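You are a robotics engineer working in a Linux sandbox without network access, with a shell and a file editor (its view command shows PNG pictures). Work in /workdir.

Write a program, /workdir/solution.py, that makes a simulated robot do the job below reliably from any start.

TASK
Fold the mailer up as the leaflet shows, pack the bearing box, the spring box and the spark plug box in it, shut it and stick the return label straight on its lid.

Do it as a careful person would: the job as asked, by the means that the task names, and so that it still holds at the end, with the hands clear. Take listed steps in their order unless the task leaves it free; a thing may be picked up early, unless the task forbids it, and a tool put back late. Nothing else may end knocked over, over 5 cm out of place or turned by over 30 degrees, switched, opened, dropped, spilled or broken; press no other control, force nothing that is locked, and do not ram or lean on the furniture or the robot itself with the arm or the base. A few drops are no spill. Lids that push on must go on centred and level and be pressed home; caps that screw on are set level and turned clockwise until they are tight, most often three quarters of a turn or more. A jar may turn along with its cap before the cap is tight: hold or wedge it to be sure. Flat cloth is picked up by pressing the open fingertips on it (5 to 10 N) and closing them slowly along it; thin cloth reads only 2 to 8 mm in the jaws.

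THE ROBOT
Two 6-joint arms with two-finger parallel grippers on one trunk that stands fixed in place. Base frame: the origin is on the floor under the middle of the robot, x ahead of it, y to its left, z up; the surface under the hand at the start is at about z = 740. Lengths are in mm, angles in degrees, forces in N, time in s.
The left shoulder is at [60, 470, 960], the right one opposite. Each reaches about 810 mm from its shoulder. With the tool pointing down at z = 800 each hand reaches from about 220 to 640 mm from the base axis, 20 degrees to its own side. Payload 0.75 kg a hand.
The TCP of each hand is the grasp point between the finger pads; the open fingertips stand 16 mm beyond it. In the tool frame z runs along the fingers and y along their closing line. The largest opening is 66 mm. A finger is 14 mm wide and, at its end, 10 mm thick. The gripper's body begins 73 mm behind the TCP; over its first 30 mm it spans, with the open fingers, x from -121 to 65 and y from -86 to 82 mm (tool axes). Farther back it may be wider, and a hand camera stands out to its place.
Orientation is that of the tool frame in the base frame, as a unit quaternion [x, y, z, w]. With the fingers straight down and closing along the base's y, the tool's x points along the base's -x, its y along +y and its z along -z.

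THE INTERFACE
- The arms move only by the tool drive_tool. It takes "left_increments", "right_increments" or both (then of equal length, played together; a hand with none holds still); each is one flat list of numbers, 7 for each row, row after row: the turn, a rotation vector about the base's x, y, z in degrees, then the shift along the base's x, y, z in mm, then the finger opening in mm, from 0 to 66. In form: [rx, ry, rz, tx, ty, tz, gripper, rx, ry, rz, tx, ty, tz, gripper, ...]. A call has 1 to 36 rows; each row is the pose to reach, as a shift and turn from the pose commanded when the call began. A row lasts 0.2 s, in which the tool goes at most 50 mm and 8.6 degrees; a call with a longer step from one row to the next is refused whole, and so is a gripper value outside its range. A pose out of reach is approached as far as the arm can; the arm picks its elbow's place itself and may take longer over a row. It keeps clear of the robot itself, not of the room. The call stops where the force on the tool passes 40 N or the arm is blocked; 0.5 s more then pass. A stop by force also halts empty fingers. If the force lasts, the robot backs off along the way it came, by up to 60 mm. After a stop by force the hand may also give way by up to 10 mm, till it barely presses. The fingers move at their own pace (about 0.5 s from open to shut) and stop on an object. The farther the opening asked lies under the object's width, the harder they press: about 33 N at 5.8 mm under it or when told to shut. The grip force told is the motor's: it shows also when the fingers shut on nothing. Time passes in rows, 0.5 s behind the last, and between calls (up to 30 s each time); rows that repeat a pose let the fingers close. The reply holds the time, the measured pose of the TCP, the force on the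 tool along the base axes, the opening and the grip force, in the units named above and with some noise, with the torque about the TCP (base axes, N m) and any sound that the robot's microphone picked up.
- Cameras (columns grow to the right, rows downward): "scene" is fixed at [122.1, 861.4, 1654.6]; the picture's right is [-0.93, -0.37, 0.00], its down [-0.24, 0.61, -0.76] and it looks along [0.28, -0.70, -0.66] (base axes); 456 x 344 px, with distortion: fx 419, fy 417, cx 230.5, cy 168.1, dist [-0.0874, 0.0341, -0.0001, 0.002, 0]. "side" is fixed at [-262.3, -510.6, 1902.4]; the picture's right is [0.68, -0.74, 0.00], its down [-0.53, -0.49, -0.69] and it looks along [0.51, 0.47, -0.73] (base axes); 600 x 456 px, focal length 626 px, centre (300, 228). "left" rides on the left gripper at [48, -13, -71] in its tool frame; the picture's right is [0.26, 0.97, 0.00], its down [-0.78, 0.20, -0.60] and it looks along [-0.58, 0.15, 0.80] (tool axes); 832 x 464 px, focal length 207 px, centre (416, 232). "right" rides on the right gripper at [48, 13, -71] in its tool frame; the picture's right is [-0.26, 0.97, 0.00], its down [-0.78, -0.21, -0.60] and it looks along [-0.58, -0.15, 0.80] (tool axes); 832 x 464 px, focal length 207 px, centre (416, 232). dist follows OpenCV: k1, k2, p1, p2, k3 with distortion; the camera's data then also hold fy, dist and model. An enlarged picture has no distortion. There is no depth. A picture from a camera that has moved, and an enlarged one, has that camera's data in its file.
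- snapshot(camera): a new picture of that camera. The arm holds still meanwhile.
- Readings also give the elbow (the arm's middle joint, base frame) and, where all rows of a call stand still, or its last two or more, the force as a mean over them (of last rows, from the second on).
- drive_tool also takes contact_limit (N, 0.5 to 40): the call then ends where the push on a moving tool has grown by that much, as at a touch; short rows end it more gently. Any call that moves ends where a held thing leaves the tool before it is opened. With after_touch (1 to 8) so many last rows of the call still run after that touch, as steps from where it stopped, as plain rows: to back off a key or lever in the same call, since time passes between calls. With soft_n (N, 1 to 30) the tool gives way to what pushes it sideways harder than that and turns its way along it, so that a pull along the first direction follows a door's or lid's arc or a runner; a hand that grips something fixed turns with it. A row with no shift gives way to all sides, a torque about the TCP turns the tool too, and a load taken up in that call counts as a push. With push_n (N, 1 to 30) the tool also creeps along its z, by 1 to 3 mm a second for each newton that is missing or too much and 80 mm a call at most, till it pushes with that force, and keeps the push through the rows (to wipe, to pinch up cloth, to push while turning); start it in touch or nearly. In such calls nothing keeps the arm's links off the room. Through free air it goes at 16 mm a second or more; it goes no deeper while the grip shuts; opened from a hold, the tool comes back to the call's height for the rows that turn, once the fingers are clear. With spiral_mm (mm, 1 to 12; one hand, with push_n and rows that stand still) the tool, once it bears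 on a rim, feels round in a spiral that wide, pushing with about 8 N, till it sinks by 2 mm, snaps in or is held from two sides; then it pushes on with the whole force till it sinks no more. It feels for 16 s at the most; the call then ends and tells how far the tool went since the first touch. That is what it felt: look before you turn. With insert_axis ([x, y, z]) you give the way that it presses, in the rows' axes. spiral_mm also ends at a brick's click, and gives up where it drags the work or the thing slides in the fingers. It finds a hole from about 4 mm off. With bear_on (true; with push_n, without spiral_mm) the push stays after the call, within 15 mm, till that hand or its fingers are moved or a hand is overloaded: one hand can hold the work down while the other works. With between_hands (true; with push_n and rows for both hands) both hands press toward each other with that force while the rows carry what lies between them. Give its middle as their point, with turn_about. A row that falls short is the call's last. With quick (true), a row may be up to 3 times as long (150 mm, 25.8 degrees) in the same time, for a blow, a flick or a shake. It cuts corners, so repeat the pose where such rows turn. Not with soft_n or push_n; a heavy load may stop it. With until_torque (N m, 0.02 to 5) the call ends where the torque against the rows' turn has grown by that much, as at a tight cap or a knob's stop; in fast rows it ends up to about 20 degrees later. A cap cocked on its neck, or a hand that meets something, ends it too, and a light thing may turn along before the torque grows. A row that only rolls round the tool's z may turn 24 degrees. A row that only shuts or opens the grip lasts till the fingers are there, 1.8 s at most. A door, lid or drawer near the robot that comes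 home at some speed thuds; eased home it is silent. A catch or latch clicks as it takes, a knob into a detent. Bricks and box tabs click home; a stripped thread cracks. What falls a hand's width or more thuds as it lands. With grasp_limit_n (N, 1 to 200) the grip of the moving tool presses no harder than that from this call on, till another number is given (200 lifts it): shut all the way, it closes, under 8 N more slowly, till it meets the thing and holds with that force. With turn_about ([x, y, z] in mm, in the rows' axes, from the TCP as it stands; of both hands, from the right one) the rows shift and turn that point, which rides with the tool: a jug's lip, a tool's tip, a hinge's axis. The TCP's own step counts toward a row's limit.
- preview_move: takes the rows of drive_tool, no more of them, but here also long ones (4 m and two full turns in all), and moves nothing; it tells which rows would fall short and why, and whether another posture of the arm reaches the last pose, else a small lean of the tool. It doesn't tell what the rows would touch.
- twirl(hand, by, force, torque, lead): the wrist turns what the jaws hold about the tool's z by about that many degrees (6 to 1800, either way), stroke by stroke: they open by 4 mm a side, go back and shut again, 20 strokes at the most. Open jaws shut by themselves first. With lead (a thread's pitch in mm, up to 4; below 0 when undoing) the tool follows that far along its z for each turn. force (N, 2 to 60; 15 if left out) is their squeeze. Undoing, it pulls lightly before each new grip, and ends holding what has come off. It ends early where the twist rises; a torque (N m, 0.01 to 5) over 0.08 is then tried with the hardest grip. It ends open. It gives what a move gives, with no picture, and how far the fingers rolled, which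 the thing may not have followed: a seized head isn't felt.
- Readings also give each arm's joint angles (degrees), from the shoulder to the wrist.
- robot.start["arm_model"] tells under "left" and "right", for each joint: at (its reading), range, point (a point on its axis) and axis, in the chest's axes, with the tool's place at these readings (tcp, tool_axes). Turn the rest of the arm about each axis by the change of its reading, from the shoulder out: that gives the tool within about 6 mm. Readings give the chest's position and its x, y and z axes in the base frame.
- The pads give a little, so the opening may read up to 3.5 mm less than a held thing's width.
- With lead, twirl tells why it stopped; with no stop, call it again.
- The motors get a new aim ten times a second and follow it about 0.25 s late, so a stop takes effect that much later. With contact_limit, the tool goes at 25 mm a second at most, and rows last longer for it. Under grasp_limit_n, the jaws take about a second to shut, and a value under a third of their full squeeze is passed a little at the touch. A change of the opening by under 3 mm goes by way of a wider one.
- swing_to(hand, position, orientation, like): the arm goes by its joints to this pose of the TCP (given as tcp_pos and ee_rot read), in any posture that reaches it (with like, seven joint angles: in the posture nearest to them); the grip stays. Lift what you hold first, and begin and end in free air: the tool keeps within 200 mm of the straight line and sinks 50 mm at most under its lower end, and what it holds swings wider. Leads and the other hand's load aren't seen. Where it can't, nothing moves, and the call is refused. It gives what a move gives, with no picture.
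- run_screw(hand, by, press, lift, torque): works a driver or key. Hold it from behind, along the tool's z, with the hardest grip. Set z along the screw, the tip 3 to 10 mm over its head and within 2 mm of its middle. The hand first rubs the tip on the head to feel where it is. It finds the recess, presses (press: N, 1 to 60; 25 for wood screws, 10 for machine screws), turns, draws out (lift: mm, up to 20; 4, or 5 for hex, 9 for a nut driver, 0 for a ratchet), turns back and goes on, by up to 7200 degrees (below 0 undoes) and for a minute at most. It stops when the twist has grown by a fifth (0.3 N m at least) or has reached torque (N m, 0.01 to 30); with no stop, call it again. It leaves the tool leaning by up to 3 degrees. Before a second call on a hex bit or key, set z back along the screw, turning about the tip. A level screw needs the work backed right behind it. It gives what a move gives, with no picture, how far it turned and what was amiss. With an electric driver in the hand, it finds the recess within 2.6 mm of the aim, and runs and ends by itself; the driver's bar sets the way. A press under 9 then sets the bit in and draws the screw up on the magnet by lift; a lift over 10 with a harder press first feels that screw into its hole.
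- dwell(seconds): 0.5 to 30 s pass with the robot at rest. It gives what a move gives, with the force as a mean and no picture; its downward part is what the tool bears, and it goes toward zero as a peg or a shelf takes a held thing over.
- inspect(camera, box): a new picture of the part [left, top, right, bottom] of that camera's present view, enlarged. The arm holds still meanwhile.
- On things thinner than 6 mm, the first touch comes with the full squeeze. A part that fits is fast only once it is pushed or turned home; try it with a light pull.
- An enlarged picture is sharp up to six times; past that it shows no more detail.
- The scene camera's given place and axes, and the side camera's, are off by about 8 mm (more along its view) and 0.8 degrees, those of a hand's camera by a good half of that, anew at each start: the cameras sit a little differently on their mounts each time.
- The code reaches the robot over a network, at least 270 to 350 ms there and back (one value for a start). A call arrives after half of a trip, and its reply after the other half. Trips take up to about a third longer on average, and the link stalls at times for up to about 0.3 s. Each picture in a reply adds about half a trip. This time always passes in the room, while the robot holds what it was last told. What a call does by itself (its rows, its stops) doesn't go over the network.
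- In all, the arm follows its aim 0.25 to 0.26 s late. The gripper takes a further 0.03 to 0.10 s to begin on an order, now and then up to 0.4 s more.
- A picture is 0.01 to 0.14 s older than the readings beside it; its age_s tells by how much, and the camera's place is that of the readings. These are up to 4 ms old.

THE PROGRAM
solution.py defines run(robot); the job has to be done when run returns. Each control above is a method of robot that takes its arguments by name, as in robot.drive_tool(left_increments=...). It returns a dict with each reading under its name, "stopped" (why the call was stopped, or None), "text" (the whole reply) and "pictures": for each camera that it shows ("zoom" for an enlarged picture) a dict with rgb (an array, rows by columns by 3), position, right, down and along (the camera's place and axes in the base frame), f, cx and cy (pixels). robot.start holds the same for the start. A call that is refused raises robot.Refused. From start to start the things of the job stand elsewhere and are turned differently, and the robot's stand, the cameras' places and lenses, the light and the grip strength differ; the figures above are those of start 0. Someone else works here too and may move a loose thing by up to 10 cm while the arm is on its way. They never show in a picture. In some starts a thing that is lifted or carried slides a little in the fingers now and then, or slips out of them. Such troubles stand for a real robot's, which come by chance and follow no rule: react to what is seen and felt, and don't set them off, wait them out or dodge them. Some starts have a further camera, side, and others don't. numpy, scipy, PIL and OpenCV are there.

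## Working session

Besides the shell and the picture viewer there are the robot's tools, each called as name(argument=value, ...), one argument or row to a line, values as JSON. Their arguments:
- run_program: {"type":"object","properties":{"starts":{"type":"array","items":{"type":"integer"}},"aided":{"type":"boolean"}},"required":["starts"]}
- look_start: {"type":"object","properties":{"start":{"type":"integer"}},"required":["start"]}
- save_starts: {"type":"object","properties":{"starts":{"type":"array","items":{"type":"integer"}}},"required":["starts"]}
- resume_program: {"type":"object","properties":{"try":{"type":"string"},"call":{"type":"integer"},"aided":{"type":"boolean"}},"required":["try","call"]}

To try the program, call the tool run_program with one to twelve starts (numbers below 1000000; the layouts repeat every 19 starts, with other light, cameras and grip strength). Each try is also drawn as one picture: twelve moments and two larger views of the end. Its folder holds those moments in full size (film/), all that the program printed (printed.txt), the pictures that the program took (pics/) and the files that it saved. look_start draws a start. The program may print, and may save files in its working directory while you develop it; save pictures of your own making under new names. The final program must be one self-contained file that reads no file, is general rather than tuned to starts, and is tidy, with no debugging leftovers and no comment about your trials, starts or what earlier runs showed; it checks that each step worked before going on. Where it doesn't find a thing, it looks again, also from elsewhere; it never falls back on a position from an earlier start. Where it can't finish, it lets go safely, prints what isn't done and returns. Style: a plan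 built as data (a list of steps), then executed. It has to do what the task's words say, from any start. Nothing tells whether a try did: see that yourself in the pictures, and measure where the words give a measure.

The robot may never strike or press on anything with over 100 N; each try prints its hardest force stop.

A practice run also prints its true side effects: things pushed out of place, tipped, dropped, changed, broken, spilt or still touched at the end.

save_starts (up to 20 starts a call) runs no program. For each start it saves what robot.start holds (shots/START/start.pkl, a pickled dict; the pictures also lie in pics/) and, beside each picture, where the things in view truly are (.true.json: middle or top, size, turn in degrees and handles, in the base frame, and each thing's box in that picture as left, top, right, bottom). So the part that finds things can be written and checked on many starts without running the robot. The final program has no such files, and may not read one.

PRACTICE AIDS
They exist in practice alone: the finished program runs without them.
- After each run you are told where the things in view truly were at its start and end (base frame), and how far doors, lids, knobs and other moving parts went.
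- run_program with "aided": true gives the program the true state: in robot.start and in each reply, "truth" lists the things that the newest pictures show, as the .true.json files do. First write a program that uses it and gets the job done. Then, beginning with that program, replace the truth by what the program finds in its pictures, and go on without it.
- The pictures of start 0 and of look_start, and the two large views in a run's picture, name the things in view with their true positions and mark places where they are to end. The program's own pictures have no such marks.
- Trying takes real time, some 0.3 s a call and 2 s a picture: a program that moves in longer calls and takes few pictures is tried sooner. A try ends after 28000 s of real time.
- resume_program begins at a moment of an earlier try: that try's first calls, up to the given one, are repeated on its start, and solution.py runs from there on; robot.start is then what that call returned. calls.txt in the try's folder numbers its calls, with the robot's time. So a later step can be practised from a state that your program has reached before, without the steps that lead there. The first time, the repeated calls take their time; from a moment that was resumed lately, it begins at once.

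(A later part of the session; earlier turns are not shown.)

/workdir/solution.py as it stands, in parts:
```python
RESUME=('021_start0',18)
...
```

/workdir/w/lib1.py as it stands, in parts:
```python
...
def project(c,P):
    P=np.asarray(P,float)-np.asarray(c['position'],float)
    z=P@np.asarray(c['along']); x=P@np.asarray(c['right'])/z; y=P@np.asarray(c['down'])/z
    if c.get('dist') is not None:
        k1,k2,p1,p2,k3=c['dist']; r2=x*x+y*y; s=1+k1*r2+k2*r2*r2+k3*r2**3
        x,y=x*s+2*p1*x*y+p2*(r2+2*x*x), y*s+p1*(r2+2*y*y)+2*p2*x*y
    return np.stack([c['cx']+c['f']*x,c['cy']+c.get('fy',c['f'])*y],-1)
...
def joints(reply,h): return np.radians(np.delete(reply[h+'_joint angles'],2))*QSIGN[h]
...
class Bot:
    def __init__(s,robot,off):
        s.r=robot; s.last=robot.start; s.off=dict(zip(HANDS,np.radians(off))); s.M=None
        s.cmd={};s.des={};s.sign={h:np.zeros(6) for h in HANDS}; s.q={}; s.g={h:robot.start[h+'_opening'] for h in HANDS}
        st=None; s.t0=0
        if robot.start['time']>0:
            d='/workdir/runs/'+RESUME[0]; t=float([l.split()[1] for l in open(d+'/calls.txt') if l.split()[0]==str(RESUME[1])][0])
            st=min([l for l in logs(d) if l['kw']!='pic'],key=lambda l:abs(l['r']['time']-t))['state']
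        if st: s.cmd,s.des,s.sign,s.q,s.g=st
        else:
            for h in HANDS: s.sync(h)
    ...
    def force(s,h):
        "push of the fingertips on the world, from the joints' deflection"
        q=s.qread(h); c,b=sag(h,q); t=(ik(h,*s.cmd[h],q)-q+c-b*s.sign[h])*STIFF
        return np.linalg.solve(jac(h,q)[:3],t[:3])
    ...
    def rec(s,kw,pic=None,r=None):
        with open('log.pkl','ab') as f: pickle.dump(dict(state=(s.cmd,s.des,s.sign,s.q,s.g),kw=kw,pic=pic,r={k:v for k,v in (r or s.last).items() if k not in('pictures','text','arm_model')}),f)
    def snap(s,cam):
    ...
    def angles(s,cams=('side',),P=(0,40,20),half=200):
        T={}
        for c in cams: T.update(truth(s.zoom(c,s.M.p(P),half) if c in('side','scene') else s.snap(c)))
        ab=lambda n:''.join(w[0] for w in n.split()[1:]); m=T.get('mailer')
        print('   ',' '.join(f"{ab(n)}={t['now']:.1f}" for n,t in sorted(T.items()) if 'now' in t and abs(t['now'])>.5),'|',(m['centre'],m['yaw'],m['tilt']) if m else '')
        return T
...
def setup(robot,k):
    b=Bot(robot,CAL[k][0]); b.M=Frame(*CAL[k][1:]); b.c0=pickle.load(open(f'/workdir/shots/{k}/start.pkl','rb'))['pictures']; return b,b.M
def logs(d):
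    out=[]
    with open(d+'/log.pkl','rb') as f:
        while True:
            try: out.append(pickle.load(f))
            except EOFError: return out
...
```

```bash
mkdir -p /workdir/s && cd /workdir && cat > s/a_geo.py <<'E'
import itertools

import cv2
import numpy as np
from scipy.ndimage import map_coordinates
from scipy.optimize import least_squares
from scipy.spatial import ConvexHull
from scipy.spatial.transform import Rotation

HANDS = ('left', 'right')
TABLE = 740.0
X, Y, Z = np.eye(3)


class Failed(Exception):
    """A step did not come off."""


# ---------------------------------------------------------------- geometry

def vec(*a):
    return np.array(a, float).ravel()


def unit(v):
    v = np.asarray(v, float)
    return v / np.linalg.norm(v)


def sind(a):
    return np.sin(np.radians(a))


def cosd(a):
    return np.cos(np.radians(a))


def wrap(a, period=360):
    return (a + period / 2) % period - period / 2


def turn(rotvec):
    """Matrix of a rotation vector in degrees."""
    return cv2.Rodrigues(np.radians(np.asarray(rotvec, float)))[0]


def rotvec(R):
    return np.degrees(Rotation.from_matrix(R).as_rotvec())


def aim(body, camera):
    """Tool axes, from the way from fingertips to wrist and the side that the camera is on."""
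    z = -unit(body)
    x = unit(vec(camera) - z * (z @ vec(camera)))
    return np.column_stack([x, np.cross(z, x), z])


def lean(x, y):
    """The direction that leans from the vertical by these angles toward x and y."""
    return unit([np.tan(np.radians(x)), np.tan(np.radians(y)), 1])


def polar(azimuth, elevation=0):
    return vec(cosd(elevation) * cosd(azimuth), cosd(elevation) * sind(azimuth), sind(elevation))


class Frame:
    """A place and heading on the table."""

    def __init__(self, x=0, y=0, yaw=0, z=TABLE):
        self.origin, self.yaw, self.R = vec(x, y, z), yaw, turn(Z * yaw)

    def out(self, p):
        return self.origin + np.asarray(p, float) @ self.R.T

    def into(self, p):
        return (np.asarray(p, float) - self.origin) @ self.R


# ---------------------------------------------------------------- the arms

TIP = 16.0
SHOULDER = {'left': vec(60, 470, 960), 'right': vec(60, -470, 960)}
SENSE = {'left': vec(-1, 1, 1, -1, 1, -1), 'right': np.ones(6)}
UPPER_ARM, FOREARM, HAND = vec(59.55, 0, 300), 300.0, 199.8
Q_MIN = np.radians([-175, -104, 2, -175, -105, -175])
Q_MAX = np.radians([175, 70, 178, 175, 126, 175])
STIFFNESS = vec(180, 260, 500, 70, 280, 10)


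def about_y(a):
    c, s = np.cos(a), np.sin(a)
    return np.array([[c, 0, s], [0, 1, 0], [-s, 0, c]])


def about_z(a):
    c, s = np.cos(a), np.sin(a)
    return np.array([[c, -s, 0], [s, c, 0], [0, 0, 1]])


def chain(hand, q):
    """TCP, tool axes, and a point and the direction of each joint's axis."""
    R0 = about_z(q[0])
    R1 = R0 @ about_y(q[1])
    R2 = R1 @ about_y(q[2])
    R3 = R2 @ about_z(q[3])
    R4 = R3 @ about_y(q[4])
    R = R4 @ about_z(q[5])
    shoulder = SHOULDER[hand]
    elbow = shoulder + R1 @ UPPER_ARM
    wrist = elbow + R2[:, 2] * FOREARM
    points = np.array([shoulder, shoulder, elbow, wrist, wrist, wrist])
    axes = np.array([Z, R0[:, 1], R0[:, 1], R2[:, 2], R3[:, 1], R4[:, 2]])
    return wrist + R[:, 2] * HAND, R, points, axes


def forward(hand, q):
    return chain(hand, q)[:2]


def inverse(hand, p, R, near=None):
    """Joint angles for a TCP pose, or None out of reach."""
    w = p - R[:, 2] * HAND - SHOULDER[hand]
    upper, crook = np.linalg.norm(UPPER_ARM), np.arctan2(UPPER_ARM[0], UPPER_ARM[2])
    c = (w @ w - upper ** 2 - FOREARM ** 2) / (2 * upper * FOREARM)
    if abs(c) > 1:
        return None
    waist, bend = np.arctan2(w[1], w[0]), np.arccos(c)
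    shoulder = (np.arctan2(np.hypot(w[0], w[1]), w[2]) - crook
                - np.arctan2(FOREARM * np.sin(bend), upper + FOREARM * c))
    W = (about_z(waist) @ about_y(shoulder + bend + crook)).T @ R
    options = [vec(waist, shoulder, bend + crook, np.arctan2(s * W[1, 2], s * W[0, 2]),
                   s * np.arccos(np.clip(W[2, 2], -1, 1)), np.arctan2(s * W[2, 1], -s * W[2, 0]))
               for s in (1, -1)]
    return options[0] if near is None else min(options, key=lambda q: abs(q - near).sum())


def leeway(q):
    """Degrees to the nearest joint limit or to the stretched elbow."""
    if q is None:
        return -1.0
    return np.degrees(min((q - Q_MIN).min(), (Q_MAX - q).min(), q[2] - np.radians(20)))


def droop(hand, q):
    """How far the joints sag under the arm's weight, and how far they trail for friction."""
    _, R, points, axes = chain(hand, q)
    shoulder, elbow, wrist = points[[0, 2, 3]]
    torque = np.zeros(6)
    for mass, centre, joint in ((0.79, shoulder + (elbow - shoulder) * 0.85, 1),
                                (0.32, elbow + (wrist - elbow) * 0.35, 2),
                                (0.41, elbow + (wrist - elbow) * 0.85, 3),
                                (0.115, wrist + R[:, 2] * 47, 4),
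                                (0.65, wrist + R[:, 2] * 95 - R[:, 0] * 12, 5)):
        arm = centre - points[:joint + 1]
        torque[:joint + 1] += (axes[:joint + 1, 1] * arm[:, 0] - axes[:joint + 1, 0] * arm[:, 1]) * mass * 0.00981
    sag = torque * vec(0, 0.18, 0.125, 1, 0.6, 2.8)
    play = vec(0.17, 0.43, 0.3, 0.25, 0.33, 0.2) + abs(torque) * vec(0, 0.095, 0.04, 0, 0, 0)
    return np.radians(sag), np.radians(play)


def give(hand, q, force):
    """How far beyond their place the joints are aimed for the fingertips to push with this force."""
    p, R, points, axes = chain(hand, q)
    return np.cross(axes, (p + R[:, 2] * TIP - points) / 1000) @ force / STIFFNESS


def block(x, y, z):
    return np.array(list(itertools.product(x, y, z)), float)


def gripper_parts(opening):
    """The corners of the gripper's convex parts, in tool axes from between the fingertips."""
    parts = []
    for s in (1, -1):
        parts.append(np.vstack([block((-w, w), (s * (opening / 2 + a), s * (opening / 2 + b)), [-d])
                                for d, w, a, b in ((0, 6.5, 0, 9), (30, 16, 0, 17), (66, 28, 4, 28), (89, 28, 4, 28))]))
    return parts + [block((-25, 25), (-86, 86), (-120, -89)), block((25, 68), (-28, 28), (-115, -82)),
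                    block((-121, -25), (-25, 25), (-155, -102)), block((-35, 35), (-42, 42), (-240, -120))]


# ---------------------------------------------------------------- the mailer

def mirrored(half):
    return list(half) + [(-x, y) for x, y in half[::-1]]


def make_panels():
    """name: (parent, point on the hinge, the way it points when flat, outline), in the flat blank."""
    notch = [(0.01, -109), (5, -110.3), (9, -114), (10.5, -119.5)]
    panels = {
        'base': (None, (0, 0), (0, 1), mirrored([(103.3, -56.5), (103.3, 56.5)])),
        'front': ('base', (0, -56.5), (0, -1), mirrored(notch + [(100, -119.5), (100, -56.5)])),
        'back': ('base', (0, 56.5), (0, 1), mirrored([(100, 56.5), (100, 119.5)])),
        'lid': ('back', (0, 119.5), (0, 1), mirrored([(92, 119.5), (92, 229.5)])),
        'tuck': ('lid', (0, 229.5), (0, 1),
                 mirrored([(87, 229.5), (87, 265), (84, 275), (77, 282.5), (66.5, 285.5)])),
    }
    ear = [(100, 60), (148.5, 60), (151.5, 63), (151.5, 101.5), (127, 115), (100, 117.5)]
    edge = [(173.1, -53.5), (233, -50.5), (233, -40), (236, -38), (236, -20), (233, -18)]
    side = {
        'outer': ('base', 103.3, [(103.3, -57.5), (166.2, -57.5), (166.2, 57.5), (103.3, 57.5)]),
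        'top': ('outer', 166.2, [(166.2, -53.5), (173.1, -53.5), (173.1, 53.5), (166.2, 53.5)]),
        'inner': ('top', 173.1, edge + [(x, -y) for x, y in edge[::-1]]),
        'front ear': ('front', 100, [(x, -y) for x, y in ear[::-1]]),
        'back ear': ('back', 100, ear),
        'wing': ('lid', 92, [(92, 122.5), (100, 122.5), (110, 127), (122, 136), (135, 152), (145, 168),
                             (145, 203), (92, 222)]),
    }
    for hand, s in SIDE.items():
        for name, (parent, x, outline) in side.items():
            panels[f'{hand} {name}'] = (f'{hand} {parent}' if parent in side else parent, (s * x, 0), (s, 0),
                                        [(s * a, b) for a, b in outline[::s]])
    return {name: (parent, vec(*at, CARD / 2), vec(*way, 0), np.array([(*p, CARD / 2) for p in outline]))
            for name, (parent, at, way, outline) in panels.items()}


CARD = 3.0
SIDE = {'left': -1, 'right': 1}
OTHER = {'left': 'right', 'right': 'left'}
PANELS = make_panels()


def fold_up(angles):
    """For each panel the rotation and shift from the flat blank, in the mailer's frame."""
    placed = {'base': (np.eye(3), np.zeros(3))}
    for name, (parent, at, way, _) in PANELS.items():
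        if parent:
            R0, t0 = placed[parent]
            R = turn(vec(way[1], -way[0], 0) * angles.get(name, 0))
            placed[name] = R0 @ R, t0 + R0 @ (at - R @ at)
    return placed

E
cat > s/b_bot.py <<'E'

# ---------------------------------------------------------------- moving

class Key:
    """A pose to pass through, in the frame of the move.

    p: where the point `at` (tool axes, from between the fingertips) goes; R: tool axes; grip: the opening;
    push: the force that the fingertips exert; rows: how long it takes; swing: go there by the joints.
    """

    def __init__(self, p=None, R=None, grip=None, push=(0, 0, 0), rows=None, at=(0, 0, 0), swing=False):
        self.p, self.R, self.grip, self.push = p, R, grip, vec(push)
        self.rows, self.at, self.swing = rows, vec(at), swing


class Arm:
    """What is known of one arm: the errors of its readings, and what it was last told."""

    def __init__(self, hand):
        self.hand, self.offset, self.trail = hand, np.zeros(6), np.zeros(6)
        self.command = self.q = self.push = self.grip = None

    def read(self, reply):
        """The joint angles as the motors read them."""
        h = self.hand
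        near = np.radians(np.delete(reply[h + '_joint angles'], 2)) * SENSE[h]
        q = inverse(h, vec(reply[h + '_tcp_pos']), Rotation.from_quat(reply[h + '_ee_rot']).as_matrix(), near)
        return near if q is None else q

    def tips(self, q=None):
        """The point between the fingertips and the tool axes; by default where they were last sent."""
        p, R = forward(self.hand, self.q if q is None else q)
        return p + R[:, 2] * TIP, R

    def route(self, frame, keys):
        """Joint angles, push and opening for each row through these keys."""
        h, q, push, grip, rows = self.hand, self.q, self.push, self.grip, []
        for key in keys:
            p0, R0 = self.tips(q)
            R1 = R0 if key.R is None else frame.R @ key.R
            p1 = p0 if key.p is None else frame.out(key.p) - R1 @ key.at
            push1, grip1, q0 = frame.R @ key.push, grip if key.grip is None else key.grip, q
            if key.swing:
                q1 = inverse(h, p1 - R1[:, 2] * TIP, R1)
                if leeway(q1) < 0:
                    raise Failed(f'the {h} hand cannot reach {np.round(p1)}')
                n = key.rows or int(np.degrees(abs(q1 - q0) * vec(0.25, 0.25, 0.2, 0.14, 0.16, 0.13)).max() * 1.3) + 2
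            else:
                spin = rotvec(R1 @ R0.T)
                n = key.rows or int(max(np.linalg.norm(p1 - p0) / 25, np.linalg.norm(spin) / 5)) + 1
            for t in np.arange(1, n + 1) / n:
                if key.swing:
                    q = q0 + (q1 - q0) * t
                else:
                    R = turn(spin * t) @ R0
                    near, q = q, inverse(h, p0 + (p1 - p0) * t - R[:, 2] * TIP, R, q)
                    if leeway(q) < 0 or abs(q - near).max() > 1:
                        raise Failed(f'the {h} hand cannot go straight to {np.round(p1)}')
                rows.append((q, push + (push1 - push) * t, grip + (grip1 - grip) * t if key.rows else grip1))
            push, grip = push1, grip1
        return rows

    def advance(self, q, push, grip):
        """The pose to command so that the soft joints come to rest at q."""
        h = self.hand
        load = give(h, q, push)
        self.trail = np.clip(self.trail + np.degrees(q + load - self.q - give(h, q, self.push)) / 0.08, -1, 1)
        self.q, self.push, self.grip = q, push, grip
        sag, play = droop(h, q)
        return forward(h, q - self.offset - sag + play * self.trail + load)


class Motion:
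    """Both arms, driven in true coordinates."""

    def __init__(self, robot):
        self.robot, self.reply = robot, robot.start
        self.arms = {h: Arm(h) for h in HANDS}

    def settle(self, hand):
        """Make the command known: aim the arm at where it stands."""
        arm = self.arms[hand]
        q = arm.read(self.reply)
        p, R = forward(hand, q - droop(hand, q)[0])
        self.reply = self.robot.swing_to(hand=hand, position=list(p), orientation=list(Rotation.from_matrix(R).as_quat()),
                                         like=self.reply[hand + '_joint angles'])
        arm.command, arm.q, arm.push, arm.trail = (p, R), q + arm.offset, np.zeros(3), np.zeros(6)
        if arm.grip is None:
            arm.grip = float(np.clip(self.reply[hand + '_opening'], 0, 66))

    def measured(self, hand):
        arm = self.arms[hand]
        return arm.tips(arm.read(self.reply) + arm.offset)

    def opening(self, hand):
        return self.reply[hand + '_opening']

    def go(self, frame, keys, **options):
        """Play the keys of one hand or both together."""
        routes = {h: self.arms[h].route(frame, k) for h, k in keys.items() if k}
        last = {h: self.arms[h].command for h in routes}
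        rows = []
        for i in range(max(map(len, routes.values()))):
            new = {h: self.arms[h].advance(*r[min(i, len(r) - 1)]) for h, r in routes.items()}
            steps = {h: (new[h][0] - last[h][0], rotvec(new[h][1] @ last[h][1].T)) for h in new}
            n = int(max(max(np.linalg.norm(d) / 49, np.linalg.norm(r) / 8.5) for d, r in steps.values())) + 1
            rows += [{h: (last[h][0] + d * t, turn(r * t) @ last[h][1], self.arms[h].grip) for h, (d, r) in steps.items()}
                     for t in np.arange(1, n + 1) / n]
            last = new
        calls = -(-len(rows) // 36)
        for part in np.array_split(np.array(rows), calls):
            increments = {}
            for h in routes:
                p0, R0 = self.arms[h].command
                increments[h + '_increments'] = [float(v) for p, R, grip in (row[h] for row in part)
                                                 for v in (*rotvec(R @ R0.T), *(p - p0), grip)]
                self.arms[h].command = part[-1][h][:2]
            self.reply = self.robot.drive_tool(**increments, **options)
            if self.reply['stopped']:
                why = self.reply['stopped']
                for h in HANDS:
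                    self.settle(h)
                raise Failed(why)

    def wait(self, seconds):
        self.reply = self.robot.dwell(seconds=seconds)

E
cat > s/x_dry.py <<'E'
# offline checker: import after exec of parts
import pickle
np.set_printoptions(precision=1, suppress=True, linewidth=200)
def _samples(poly):
    P=[a+(b-a)*t for a,b in zip(poly,np.roll(poly,-1,0)) for t in np.linspace(0,1,int(np.linalg.norm(b-a)/4)+1,endpoint=False)]
    lo,hi=poly.min(0),poly.max(0)
    P+=[(x,y,1.5) for x in np.arange(lo[0],hi[0],7) for y in np.arange(lo[1],hi[1],7) if cv2.pointPolygonTest(poly[:,:2].astype(np.float32),(float(x),float(y)),False)>0]
    return np.array(P)
SAMP={n:_samples(p[3]) for n,p in PANELS.items()}
_G={}
PN=['fing','fing','rail','cube','d405','wrist']
def gmodel(g):
    g=round(g/2)*2
    if g not in _G:
        out=[]
        for V in gripper_parts(g):
            H=ConvexHull(V); E={tuple(sorted((s[i],s[i-1]))) for s in H.simplices for i in range(3)}
            P=np.array([V[a]+(V[b]-V[a])*t for a,b in E for t in np.linspace(0,1,int(np.linalg.norm(V[a]-V[b])/12)+2)])
            out.append((np.unique(H.equations.round(5),axis=0),P,V))
        _G[g]=out
    return _G[g]
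def clear(state,M,angles,skip=()):
    "state: {hand:(q,grip)} -> {(hand,part,thing):distance}"
    out={}; placed=fold_up(angles); W={}
    cards={n:M.out(SAMP[n]@R.T+t) for n,(R,t) in placed.items()}
    for h,(q,g) in state.items():
        p,R,pts,_=chain(h,q); p=p+R[:,2]*TIP; W[h]=(p,R,gmodel(g),pts)
    for h,(p,R,G,pts) in W.items():
        loc={n:(P-p)@R for n,P in cards.items()}
        for (E,P,V),pn in zip(G,PN):
            def put(k,d): out[h,pn,k]=min(d,out.get((h,pn,k),1e9))
            for n,L in loc.items():
                if pn=='fing' and cards[n][:,2].max()<TABLE+4: continue
                put(n,(L@E[:,:3].T+E[:,3]).max(1).min()-1.5)
            Q=p+P@R.T
            if pn!='fing': put('table',Q[:,2].min()-TABLE)
            put('platform',np.maximum(Q[:,0]-178,Q[:,2]-836).min()); put('leaflet',(635+.25*(Q[:,2]-TABLE)-Q[:,0]).min())
            if h=='left' and 'right' in W:
                p2,R2,G2,pts2=W['right']; L=(Q-p2)@R2
                for (E2,P2,V2),pn2 in zip(G2,PN):
                    put('R'+pn2,max((L@E2[:,:3].T+E2[:,3]).max(1).min(),-99)); put('R'+pn2,((p2+P2@R2.T-p)@R@E[:,:3].T+E[:,3]).max(1).min())
        F=pts[2]+(pts[3]-pts[2])*np.linspace(0,1,8)[:,None]
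        out[h,'arm','platform']=np.maximum(F[:,0]-178,F[:,2]-836).min()-42
        out[h,'joint','limit']=leeway(q)
    return out
def picture(state,M,angles,s=.75):
    views=[(X,-Y,Z),(X,-Z,-Y),(Y,-Z,X)]; ims=[]
    for k,(a,b,d) in enumerate(views):
        im=np.full((int((480 if k==0 else 330)*s),int(620*s),3),255,np.uint8); o=np.array([310,300 if k<2 else 300])*s
        items=[(p[3]@R.T+t,(90,150,200)) for (n,p),(R,t) in zip(PANELS.items(),fold_up(angles).values())]
        items.append((M.into(block((100,178),(-300,400),(773,836))),(200,200,200)))
        for h,(q,g) in state.items():
            p,R=forward(h,q); p=p+R[:,2]*TIP
            items+=[(M.into(p+V@R.T),(90,200,90) if h=='left' else (220,140,110)) for V in gripper_parts(g)]
        for P,c in sorted(items,key=lambda i:(i[0]@d).mean()):
            uv=(np.c_[P@a,P@b]*s+o).astype(np.int32)
            if c!=(90,150,200): uv=cv2.convexHull(uv)
            ov=im.copy(); cv2.fillPoly(ov,[uv],c); im=cv2.addWeighted(ov,.55,im,.45,0); cv2.polylines(im,[uv],True,(0,0,0),1)
        ims.append(im)
    return np.vstack(ims)
class DryMotion(Motion):
    def __init__(s):
        s.arms={h:Arm(h) for h in HANDS}; s.time=0; s.worst={}; s.shots=[]; s.angles={}; s.M=None; s.expect=None; s.n=0; s.limit=12
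        for h,a in s.arms.items():
            a.q=inverse(h,vec(330,-SIDE[h]*300,960),aim(Z,-X)); a.push=np.zeros(3); a.grip=0
    def go(s,frame,keys,**o):
        routes={h:s.arms[h].route(frame,k) for h,k in keys.items() if k}; n=max(map(len,routes.values())); worst={}; s.n+=1
        for i in range(n):
            for h,r in routes.items(): a=s.arms[h]; a.q,a.push,a.grip=r[min(i,len(r)-1)]
            if s.expect: s.angles.update(s.expect(s))
            st={h:(a.q,a.grip) for h,a in s.arms.items()}
            if s.limit>-50:
                for k,d in clear(st,s.M,s.angles).items():
                    if d<worst.get(k,(s.limit,))[0]: worst[k]=(d,i)
        s.time+=n*.2+.9; s.shots.append((st,s.M,dict(s.angles)))
        if s.limit>-50: print(f"#{len(s.shots)-1} n{n}",' '.join(f"{k[0][0]}.{k[1]}/{k[2].replace('right ','r').replace('left ','l')}={d:.0f}@{i}" for k,(d,i) in sorted(worst.items(),key=lambda x:x[1][0])[:7]))
    def measured(s,h): return s.arms[h].tips()
    def wait(s,t): s.time+=t
    def draw(s,idx,f='/workdir/w/a.png'): cv2.imwrite(f,np.hstack([picture(*s.shots[i]) for i in idx]))
E
cat > s/x_dev.py <<'E'

# ---- dev harness
import pickle, sys
np.set_printoptions(precision=1, suppress=True, linewidth=200)
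CAL={0:[[.8,.44,-.56,-.96,2.9,-.3],[.12,.2,-.14,-.06,.78,-1.0]],13:[[.63,-.13,-.01,-1.37,.07,1.2],[1.22,.15,.03,-2.66,-2.07,2.3]]}
def logs(d):
    out=[]
    with open(d+'/log.pkl','rb') as f:
        while True:
            try: out.append(pickle.load(f))
            except EOFError: return out
TN={'front wall':'front','back wall':'back','lid':'lid','tuck flap':'tuck'}
for _h in HANDS: TN.update({f'{_h} {a}':f'{_h} {b}' for a,b in (('outer wall','outer'),('wall top','top'),('inner wall','inner'),('front ear','front ear'),('back ear','back ear'),('lid wing','wing'))})
def true_angles(T): return {TN[t['name'][7:]]:t['now'] for t in T if 'now' in t and t['name'][7:] in TN}
def short(A): return ' '.join(f"{''.join(w[0] for w in n.split()) if ' ' in n else n}={a:.0f}" for n,a in A.items() if abs(a)>=1.5)
class DevMotion(Motion):
    verbose=True; expect=None
    def start(s,k):
        s.c0=pickle.load(open(f'/workdir/shots/{k}/start.pkl','rb'))['pictures']; s.angles={}
        if s.reply['time']>0:
            d='/workdir/runs/'+RESUME[0]; t=float([l.split()[1] for l in open(d+'/calls.txt') if l.split()[0]==str(RESUME[1])][0])
            l=min([l for l in logs(d) if 'state' in l],key=lambda l:abs(l['r']['time']-t)); assert abs(l['r']['time']-t)<3
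            for h in HANDS: s.arms[h].__dict__.update(l['state'][h])
            s.M=Frame(*l['M']); s.angles=l['angles']
        else:
            for h,o in zip(HANDS,CAL[k]): s.arms[h].offset=np.radians(o); s.settle(h)
    def rec(s,**k):
        with open('log.pkl','ab') as f: pickle.dump(dict(state={h:dict(a.__dict__) for h,a in s.arms.items()},M=(*s.M.origin[:2],s.M.yaw),angles=s.angles,r={k:v for k,v in s.reply.items() if k not in('pictures','text','arm_model')},**k),f)
    def go(s,frame,keys,**o):
        try: Motion.go(s,frame,keys,**o)
        finally:
            s.rec()
            if s.verbose: print(f"t{s.reply['time']:.0f}",*[f"{h[0]}{frame.into(s.measured(h)[0]).round().astype(int).tolist()} e{(frame.R.T@(s.measured(h)[0]-s.arms[h].tips()[0])).round().astype(int).tolist()}".replace(', ',',')+(f" g{s.opening(h):.0f}" if s.opening(h)>1 else '') for h in keys if keys[h]],*[l for l in s.reply['text'].split('\n') if not l.startswith(('left','right','chest','time'))])
    def see(s,cams=('side','scene'),P=(0,20,50),half=190,pose=False):
        T={}
        for cam in cams:
            if cam in HANDS: r=s.robot.snapshot(camera=cam)
            else:
                c=s.c0[cam]; Q=s.M.out(P)-c['position']; z=Q@c['along']; u,v=c['cx']+c['f']*(Q@c['right'])/z,c['cy']+c['f']*(Q@c['down'])/z; d=half*c['f']/z; H,W=c['rgb'].shape[:2]; dx=d*W/H
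                r=s.robot.inspect(camera=cam,box=[int(round(x)) for x in (max(0,u-dx),max(0,v-d),min(W,u+dx),min(H,v+d))])
            s.reply={**s.reply,**r}; T.update({t['name']:t for t in r['truth']}); s.rec(pic=r['pictures'],cam=cam)
        A=true_angles(T.values()); s.angles={**s.angles,**A}; m=T.get('mailer')
        if pose and m:
            src,dst=[(0,0)],[m['centre'][:2]]; pl=fold_up(s.angles)
            for t in T.values():
                n=TN.get(t['name'][7:])
                if n and n.split()[-1] in('outer','inner','top','front','back','lid') :
                    R,tt=pl[n]; o=PANELS[n][3]; c=(o.min(0)+o.max(0))/2
                    if n.endswith('inner'): c[0]=np.sign(c[0])*204.3
                    src.append((R@c+tt)[:2]); dst.append(t['centre'][:2])
            a,b=np.array(src)@[1,1j],np.array(dst)@[1,1j]; z=((b-b.mean())*np.conj(a-a.mean())).sum(); z/=abs(z); o=b.mean()-z*a.mean()
            s.M=Frame(o.real-s.bias[0],o.imag-s.bias[1],np.degrees(np.angle(z))); s.rec()
        print('   ',short(A),'|',(m['centre'],m['yaw'],m['tilt']) if m else '',np.r_[s.M.origin[:2],s.M.yaw] if pose else '')
        return T
    bias=(3.8,-.7)
E
python3 - <<'E'
exec(open('/workdir/s/a_geo.py').read())
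for n,p in PANELS.items(): print(n,cv2.contourArea(p[3][:,:2].astype(np.float32),True),end='; ')
E
```

```text
base 23345.800689697266; front 12434.437027435593; back 12600.0; lid 20240.0; tuck 9525.0; left outer 7233.499298095703; left top 738.3009796142578; left inner 6349.599365234375; left front ear 2696.375; left back ear 2696.375; left wing 3985.0; right outer 7233.499298095703; right top 738.3009796142578; right inner 6349.599365234375; right front ear 2696.375; right back ear 2696.375; right wing 3985.0; 
```

```bash
cd /workdir && cat > s/d_fold.py <<'E'

# ---------------------------------------------------------------- folding

HOME = (345, 50, -90)
PRESS = 26.0


def along(a, points):
    """Linear interpolation in a table of {angle: value}."""
    return vec([np.interp(a, list(points), column) for column in np.array([vec(v) for v in points.values()]).T])


class Folding:
    """The moves on the mailer. Poses are in its frame: x to its right, y toward the lid, z up from the table."""

    def go(self, **keys):
        self.m.go(self.mailer, keys)

    def where(self, hand):
        p, R = self.m.arms[hand].tips()
        return self.mailer.into(p), self.mailer.R.T @ R

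    def parked(self, hand, grip=0):
        s = SIDE[hand]
        return Key((s * 230, -20, 190), aim(lean(s * 15, -10), X * s - Y * 0.5), grip, swing=True)

    def hold(self, hand, spot, tilt, camera):
        """Press the blank to the table at this spot."""
        body, p = lean(*tilt), vec(*spot, CARD + 1.5)
        R = aim(body, camera)
        self.holding = p
        return [Key(p + body * 40 + Z * 70, R, 0, swing=True), Key(p + Z * 8), Key(p, rows=2), Key(p, push=-Z * PRESS, rows=3)]

    def bracing(self, keys):
        """Keys for the holding hand that take up the sideways push of these."""
        return [Key(self.holding, push=-Z * PRESS - k.push * (0.8, 0.8, 0), rows=k.rows) for k in keys]

    def release(self, hand):
        p, R = self.where(hand)
        return [Key(rows=2), Key(p + Z * 12, rows=2), Key(p + Z * 40 - R[:, 2] * 70)]

    def edge_keys(self, hinge, way, reach, tilt, camera, stiff, squeeze):
        """key(angle): the shut fingertip bears on the edge of a flap and carries it round by friction."""
        def key(a, r=reach, rows=2, rise=0, load=1.0, down=0, swing=False):
            out, round_ = way * cosd(a) + Z * sind(a), Z * cosd(a) - way * sind(a)
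            R = aim(lean(*along(a, tilt)), camera)
            push = load * (round_ * min(a / 14, 1) * stiff - out * along(a, squeeze)) - Z * down
            return Key(hinge + out * r - round_ * CARD / 2 + Z * rise, R, 0, push, rows,
                       (0, -9 * np.sign(R[:, 1] @ way), 0), swing)
        return key

    def catch_edge(self, hand, key, reach):
        """Slide the fingertip along the table up to the edge."""
        self.go(**{hand: [key(0, reach + 12, None, 70, 0, swing=True), key(0, reach + 12, None, 7, 0),
                          key(0, reach + 9, 2, 0, 0), key(0, reach + 9, 2, 0, 0, 6)]})
        return [key(0, reach, 4, 0, 0.5, 6), key(0, reach, 3, 0, 1.1, 6), key(0)]

    def both(self, hand, keys):
        self.go(**{hand: keys, OTHER[hand]: self.bracing(keys)})

    def back_wall(self):
        self.go(right=self.hold('right', (25, -5), (30, -25), X - Y * 0.3), left=[self.parked('left')])
        tilt = {0: (-3, -10), 20: (-8, -10), 50: (-22, -5), 100: (-28, 5), 150: (-28, 10)}
        key = self.edge_keys(vec(-106, 56.5, 1.5), Y, 160, tilt, -X + Y * 0.3, 1.9, {0: 9, 40: 8, 100: 7, 125: 4, 150: 1.5})
        self.both('left', self.catch_edge('left', key, 160) + [key(a) for a in (2, 4, 7, 11, 16, 22, 30, 40, 50, 60, 70, 80, 88)])
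        self.go(right=[Key(rows=2), Key((35, -12, 18), rows=2), Key((130, -60, 90)), Key((230, -60, 150))])
        self.go(left=[key(a) for a in (96, 104, 112, 120, 128, 135, 141, 146, 149)])
        self.check()
        self.m.wait(15)
        self.go(left=[key(a, 166, 1, load=0) for a in (140, 130, 120, 110, 100, 90)] + [key(82, 200, None, load=0), Key((-200, 60, 210))])
        self.check()

    def front_wall(self):
        self.go(left=self.hold('left', (-40, 0), (-35, -20), -X - Y * 0.3), right=[self.parked('right')])
        tilt = {0: (0, 12), 30: (4, 10), 60: (14, 0), 100: (20, -15), 143: (20, -22)}
        key = self.edge_keys(vec(55, -56.5, 1.5), -Y, 63, tilt, X, 4.5, {0: 12, 90: 11, 120: 6, 143: 3})
        self.both('right', self.catch_edge('right', key, 63) + [key(a) for a in (3, 7, 12, 18, 25, 33, 42, 52, 62, 72, 82, 92, 100)])
        self.go(left=[Key(rows=2), Key((-45, 0, 15), rows=2), Key((-110, -15, 110)), Key((-200, -30, 170))])
        self.go(right=[key(a) for a in (110, 120, 128, 135, 140, 143)])
        self.check()
        self.m.wait(15)
        self.go(right=[key(a, 65, 1, load=0) for a in (135, 125, 115, 105, 95)] + [key(85, 90, None, load=0), Key((150, -50, 150))])
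        self.check()
E
cat > w/dry.py <<'E'
import sys
for f in ('a_geo','b_bot','d_fold','x_dry'): exec(open(f'/workdir/s/{f}.py').read())
class Job(Folding):
    def __init__(s): s.m=DryMotion(); s.mailer=s.m.M=Frame(*HOME)
    def check(s,*a,**k): pass
j=Job(); m=j.m
def ang(h,H,u,n,off=0,lo=0,hi=180):
    def f(m):
        p=j.where(h)[0]-vec(H); a=np.degrees(np.arctan2(p[2],p@u-9))%360
        return {n:np.clip(a,lo,hi)} if a<200 and np.linalg.norm(p[[0,1,2]]*(abs(u)+Z))<off else {}
    return f
E
cat > w/t.py <<'E'
exec(open('/workdir/w/dry.py').read())
m.expect=ang('left',(0,56.5,1.5),Y,'back',170); j.back_wall(); m.angles['back']=86
m.expect=ang('right',(0,-56.5,1.5),-Y,'front',75); j.front_wall()
m.draw([2,4,8,10])
E
python3 w/t.py
```

```text
#0 n21 
#1 n30 l.rail/leaflet=8@25
#2 n35 l.fing/lwing=-3@21 l.fing/lid=1@19 l.fing/tuck=4@21 l.rail/leaflet=12@0
#3 n15 l.fing/lwing=-1@0 l.fing/lid=6@0 r.rail/platform=8@7
#4 n18 l.fing/lwing=-2@17 l.fing/lid=6@1
#5 n13 l.fing/lwing=0@0 l.fing/lid=6@0 l.fing/tuck=11@5
#6 n22 l.rail/lwing=2@18 l.rail/lid=2@19
#7 n21 l.rail/Rd405=-3@18 l.rail/lwing=2@0 l.rail/lid=2@0 r.rail/platform=4@18 l.d405/Rd405=11@10
#8 n35 l.cube/lfront ear=-15@34 l.rail/front=-8@30 l.fing/front=-7@34 l.rail/lfront ear=-6@32 l.fing/lfront ear=-5@34 l.rail/Rd405=-3@0 r.fing/front=-2@10
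#9 n14 l.cube/lfront ear=-17@2 l.fing/front=-8@3 l.fing/lfront ear=-8@3 l.rail/front=-5@0 l.rail/lfront ear=-4@0 l.cube/front=-2@0 r.fing/front=-1@0
#10 n12 r.fing/front=-1@0
#11 n12 r.fing/front=-2@4
```

View /workdir/w/a.png

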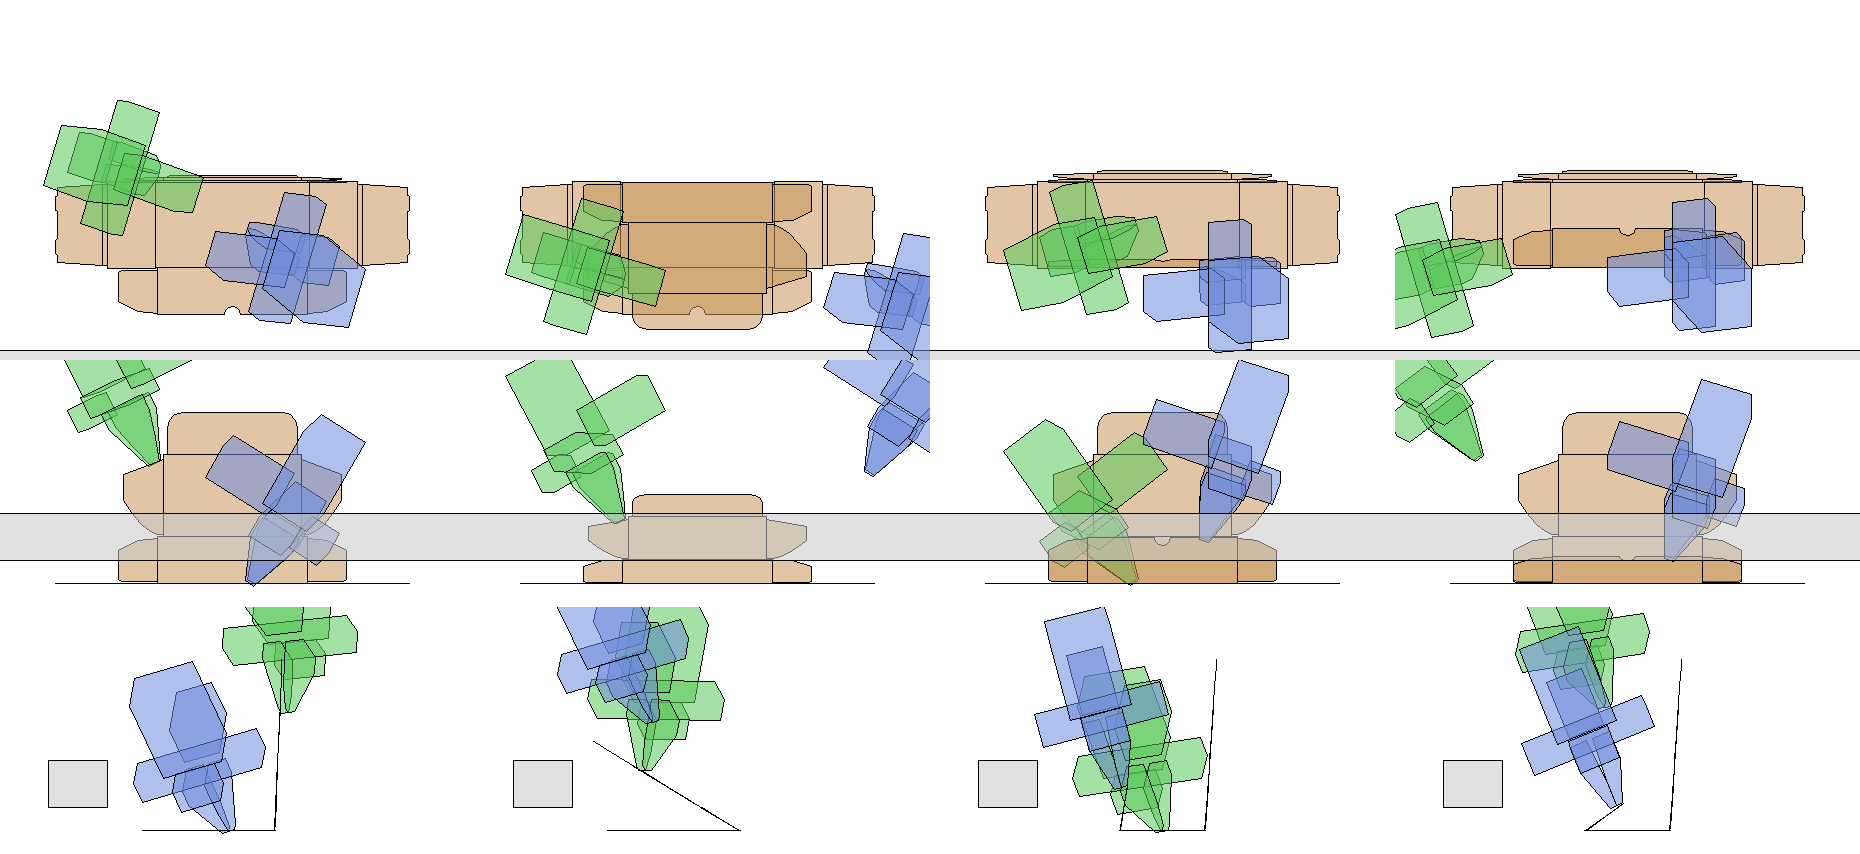

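```bash
cd /workdir && cat >> w/dry.py <<'E'
def qof(h,p,R,at=(0,0,0)):
    M=j.mailer; R=M.R@R; return inverse(h,M.out(p)-R@vec(at)-R[:,2]*TIP,R)
def search(f,x0,sd,n=400,seed=0):
    "maximise f (returns dict of clearances) by a soft minimum"
    r=np.random.default_rng(seed)
    def val(x):
        d=f(x)
        return -1e3 if d is None else -4*np.log(np.exp(-np.clip(list(d.values()),-40,60)/4).sum())
    x=vec(x0); v=val(x); s=1.
    for i in range(n):
        y=x+r.normal(size=len(x))*sd*s*(r.random(len(x))<.6); w=val(y)
        if w>v: x,v=y,w
        s=max(.12,1-i/n)
    d=f(x); print(x.round(0),round(v,1),[(k,round(c)) for k,c in sorted(d.items(),key=lambda i:i[1])[:6]] if d else None); return x
E
cat > w/t.py <<'E'
exec(open('/workdir/w/dry.py').read())
def f(x):
    q=qof('left',(x[0],x[1],4.5),aim(lean(x[2],x[3]),polar(x[4])))
    if q is None or x[0]<-50 or x[1]>15: return None
    out={}
    tilt = {0: (0, 12), 30: (x[5], 10), 60: (x[6], x[7]), 100: (x[8], x[9])}
    key = j.edge_keys(vec(55, -56.5, 1.5), -Y, 63, tilt, X, 4.5, {0: 12})
    for a in (0,30,60,100):
        k=key(a); q2=qof('right',k.p,k.R,k.at)
        if q2 is None: return None
        for kk,d in clear({'left':(q,0),'right':(q2,0)},j.mailer,{'back':88,'front':a}).items():
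            if kk[:3]!=('right','fing','front'): out[(a,)+kk]=d
    return out
for x0 in ([-40,5,-25,-12,90,4,14,0,20,-15],[-40,5,-25,-12,130,4,14,0,20,-15],[-40,5,-25,-12,50,4,14,0,20,-15]): search(f,x0,vec(6,6,6,5,15,2,3,3,3,3),150)
E
time python3 w/t.py
```

```text
[-50. -15. -23.  -3.  83.  -0.  12.  -3.  17. -16.] -7.3 [((100, 'left', 'fing', 'front'), -2), ((100, 'left', 'fing', 'left front ear'), 1), ((0, 'left', 'cube', 'left wing'), 5), ((30, 'left', 'cube', 'left wing'), 5), ((60, 'left', 'cube', 'left wing'), 5), ((100, 'left', 'cube', 'left wing'), 5)]
[-49.   4. -26. -15.  85.  12.   8.   4.  22. -12.] -6.4 [((100, 'left', 'fing', 'front'), 3), ((100, 'left', 'fing', 'left front ear'), 4), ((0, 'left', 'cube', 'left wing'), 4), ((30, 'left', 'cube', 'left wing'), 4), ((60, 'left', 'cube', 'left wing'), 4), ((100, 'left', 'cube', 'left wing'), 4)]
[-47.  -0. -28. -13.  81.   9.  17.  -3.  19. -18.] -6.7 [((100, 'left', 'fing', 'front'), 1), ((100, 'left', 'fing', 'left front ear'), 3), ((0, 'left', 'cube', 'left wing'), 4), ((30, 'left', 'cube', 'left wing'), 4), ((60, 'left', 'cube', 'left wing'), 4), ((100, 'left', 'cube', 'left wing'), 4)]
real	0m18.315s
user	0m18.365s
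sys	0m0.125s
```

```bash
cd /workdir && cat >> s/a_geo.py <<'E'

def pave(outline, step):
    """Points along a flat outline and over its inside."""
    rim = [a + (b - a) * t for a, b in zip(outline, np.roll(outline, -1, 0))
           for t in np.linspace(0, 1, int(np.linalg.norm(b - a) / step) + 1, endpoint=False)]
    low, high, flat = outline.min(0), outline.max(0), outline[:, :2].astype(np.float32)
    return np.array(rim + [(x, y, low[2]) for x in np.arange(low[0], high[0], step) for y in np.arange(low[1], high[1], step)
                           if cv2.pointPolygonTest(flat, (float(x), float(y)), False) > 0])


SHUT_FINGERS = np.unique(ConvexHull(np.vstack(gripper_parts(0)[:2])).equations.round(5), axis=0)


def stand_off(p, R, points, way):
    """How far along `way` the shut fingers at p must move to just touch these points, and the point touched."""
    depth = (points - p) @ R @ SHUT_FINGERS[:, :3].T + SHUT_FINGERS[:, 3]
    rate = SHUT_FINGERS[:, :3] @ (way @ R)
    rate = np.where(abs(rate) < 1e-6, 1e-6, rate)
    enter = np.where(rate > 0, depth / rate, -np.inf).max(1)
    leave = np.where(rate < 0, depth / rate, np.inf).min(1)
    i = np.where(leave > enter, leave, -np.inf).argmax()
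    return leave[i], points[i]

E
python3 - <<'E'
s=open('/workdir/s/d_fold.py').read()
s=s.replace("self.hold('left', (-40, 0), (-35, -20), -X - Y * 0.3)","self.hold_tray('left')")
s=s.replace("(3, 7, 12, 18, 25, 33, 42, 52, 62, 72, 82, 92, 100)])","(3, 7, 12, 18, 25, 33, 42, 52, 62, 72, 80, 88)])")
s=s.replace("""        self.go(left=[Key(rows=2), Key((-45, 0, 15), rows=2), Key((-110, -15, 110)), Key((-200, -30, 170))])
        self.go(right=[key(a) for a in (110,""","""        self.go(left=self.release('left'))
        self.go(right=[key(a) for a in (95, 102, 110,""")
s=s.replace("tilt = {0: (0, 12), 30: (4, 10), 60: (14, 0), 100: (20, -15), 143: (20, -22)}","tilt = {0: (0, 12), 30: (6, 10), 60: (12, 0), 100: (20, -15), 143: (20, -22)}")
s=s.replace("return [Key(rows=2), Key(p + Z * 12, rows=2), Key(p + Z * 40 - R[:, 2] * 70)]","return [Key(rows=2), Key(p + Z * 12, rows=2), Key(p + Z * 12 - R[:, 2] * 85), Key((SIDE[hand] * 170, -25, 130))]")
s=s.replace("return [Key(p + body * 40 + Z * 70, R, 0, swing=True), Key(p + Z * 8), Key(p, rows=2), Key(p, push=-Z * PRESS, rows=3)]","return [Key((SIDE[hand] * 170, -25, 130), R, 0, swing=True), Key(p + body * 85 + Z * 8), Key(p + Z * 8),\n                Key(p, rows=2), Key(p, push=-Z * PRESS, rows=3)]")
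s=s.replace("    def bracing(","""    def hold_tray(self, hand):
        return self.hold(hand, (SIDE[hand] * 45, -4), (SIDE[hand] * 26, -14), Y)

    def bracing(""")
s+='''
    def swing_keys(self, hand, flap, standing, height, reach, poses):
        """key(angle): the shut fingertip pushes a flap round its upright hinge. poses: {angle: (azimuth, elevation, roll)}"""
        s, (_, at, way, outline) = SIDE[hand], PANELS[flap]
        face = pave(outline, 2) - Z * CARD / 2

        def key(a, gap=0, rows=2, r=reach, swing=False):
            azimuth, elevation, roll = along(a, poses)
            R = aim(polar(azimuth, elevation) * (s, 1, 1), -Z) @ turn(Z * roll * s)
            Rf, tf = fold_up({**standing, flap: a})[flap]
            p = Rf @ (at + way * r + Y * height) + tf
            off, self.touched = stand_off(p, R, face @ Rf.T + tf, -Rf[:, 2])
            return Key(p - Rf[:, 2] * (off + gap), R, 0, Rf[:, 2] * (0 if gap else 2), rows, swing=swing)
        return key
'''
open('/workdir/s/d_fold.py','w').write(s)
E
cat > w/t.py <<'E'
exec(open('/workdir/w/dry.py').read())
which=sys.argv[1]
A={'front':86,'back':86}; qh=qof('left',(-45,-4,4.5),aim(lean(-26,-14),Y))
flap,hgt,r,amax,x0={'f':('right front ear',-74,40,155,[-10,45,0,0,45,0,10,45,0]),'b':('right back ear',74,40,155,[10,45,0,-15,45,0,-45,45,0]),'w':('right wing',178,42,165,[10,30,0,-15,30,0,-50,30,0])}[which]
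if which=='b': A['right front ear']=88
if which=='w': A.update({'back':90,'front':90,**{f'{h} {n}':90 for h in HANDS for n in ('outer','top','inner','front ear','back ear')}})
def f(x):
    key=j.swing_keys('right',flap,A,hgt,r,{0:x[:3],80:x[3:6],amax:x[6:9]}); out={}
    for a in (0,40,80,120,amax):
        k=key(a); q=qof('right',k.p,k.R)
        if q is None: return None
        st={'right':(q,0)}
        if a==amax and which!='w': st['left']=(qh,0)
        for kk,d in clear(st,j.mailer,{**A,flap:a}).items():
            if kk!=('right','fing',flap) and (kk[0]=='right' or kk[2][0]=='R'): out[(a,)+kk[1:]]=d+(12 if kk[1]=='fing' and (kk[2].endswith('ear') or kk[2] in('front','back')) else 0)
        if which!='w': out[a,'high']=(42-j.touched[2])*1.5
        out[a,'table']=k.p[2]
    out['turn']=40-abs(x[2]-x[5])/4-abs(x[8]-x[5])/4
    return out
for roll in (0,70,-70):
    x=vec(x0); x[2::3]=roll; search(f,x,np.tile([10,7,20],3),200)
E
python3 w/t.py f > w/f.txt & python3 w/t.py b; wait; cat w/f.txt; python3 w/t.py w
```

```text
[-17.  44. -62. -24.  43.  23. -23.  36.  -1.] -6.2 [((155, 'joint', 'limit'), -4), ((155, 'rail', 'right wing'), 5), ((155, 'cube', 'right outer'), 7), ((40, 'joint', 'limit'), 8), ((155, 'cube', 'right top'), 8), ((155, 'cube', 'right inner'), 8)]
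[ -6.  41.  28. -30.  54.  79. -20.  41.  94.] -6.1 [((155, 'joint', 'limit'), -4), ((155, 'd405', 'right wing'), 4), ((155, 'cube', 'right front ear'), 7), ((155, 'rail', 'lid'), 7), ((155, 'cube', 'front'), 7), ((155, 'rail', 'right inner'), 7)]
[-13.  41. -64.  -7.  40. -84. -47.  51. -97.] -6.1 [((155, 'joint', 'limit'), -4), ((155, 'cube', 'right wing'), 4), ((155, 'rail', 'right front ear'), 7), ((40, 'rail', 'right wing'), 7), ((155, 'fing', 'right front ear'), 7), ((80, 'rail', 'right inner'), 8)]
[ -3.  49.  48. -23.  46.   6.  -1.  46.  24.] -4.0 [((155, 'joint', 'limit'), -4), ((155, 'fing', 'front'), 12), ((155, 'rail', 'right back ear'), 14), ((155, 'rail', 'right wing'), 16), ((0, 'cube', 'platform'), 16), ((155, 'cube', 'right inner'), 17)]
[ -6.  40.  47. -27.  46.  71. -24.  40.  11.] -4.8 [((155, 'joint', 'limit'), -4), ((120, 'd405', 'right wing'), 5), ((155, 'high'), 8), ((155, 'cube', 'right inner'), 10), ((155, 'fing', 'front'), 12), ((0, 'rail', 'table'), 13)]
[  6.  41. -46. -22.  46. -56.   6.  48. -83.] -4.0 [((155, 'joint', 'limit'), -4), ((120, 'rail', 'right inner'), 15), ((0, 'cube', 'right inner'), 16), ((120, 'joint', 'limit'), 16), ((0, 'joint', 'limit'), 17), ((0, 'rail', 'table'), 17)]
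[  1.  27.  -4. -15.  42.  -5. -25.  36. -15.] 7.9 [((165, 'fing', 'lid'), 10), ((165, 'fing', 'tuck'), 13), ((165, 'rail', 'tuck'), 21), ((165, 'joint', 'limit'), 23), ((80, 'fing', 'lid'), 26), ((120, 'fing', 'tuck'), 27)]
[-12.  11.  50.  15.  33.  73. -43.  44.  59.] 9.3 [((165, 'fing', 'lid'), 10), ((165, 'fing', 'tuck'), 18), ((120, 'fing', 'lid'), 25), ((165, 'd405', 'tuck'), 25), ((165, 'rail', 'tuck'), 28), ((80, 'fing', 'lid'), 30)]
[ -32.   31. -104.  -10.   31. -103.  -43.   35.  -28.] 8.3 [((165, 'fing', 'lid'), 9), ((165, 'fing', 'tuck'), 20), ((120, 'fing', 'lid'), 20), ('turn', 21), ((165, 'rail', 'tuck'), 24), ((120, 'joint', 'limit'), 28)]
```

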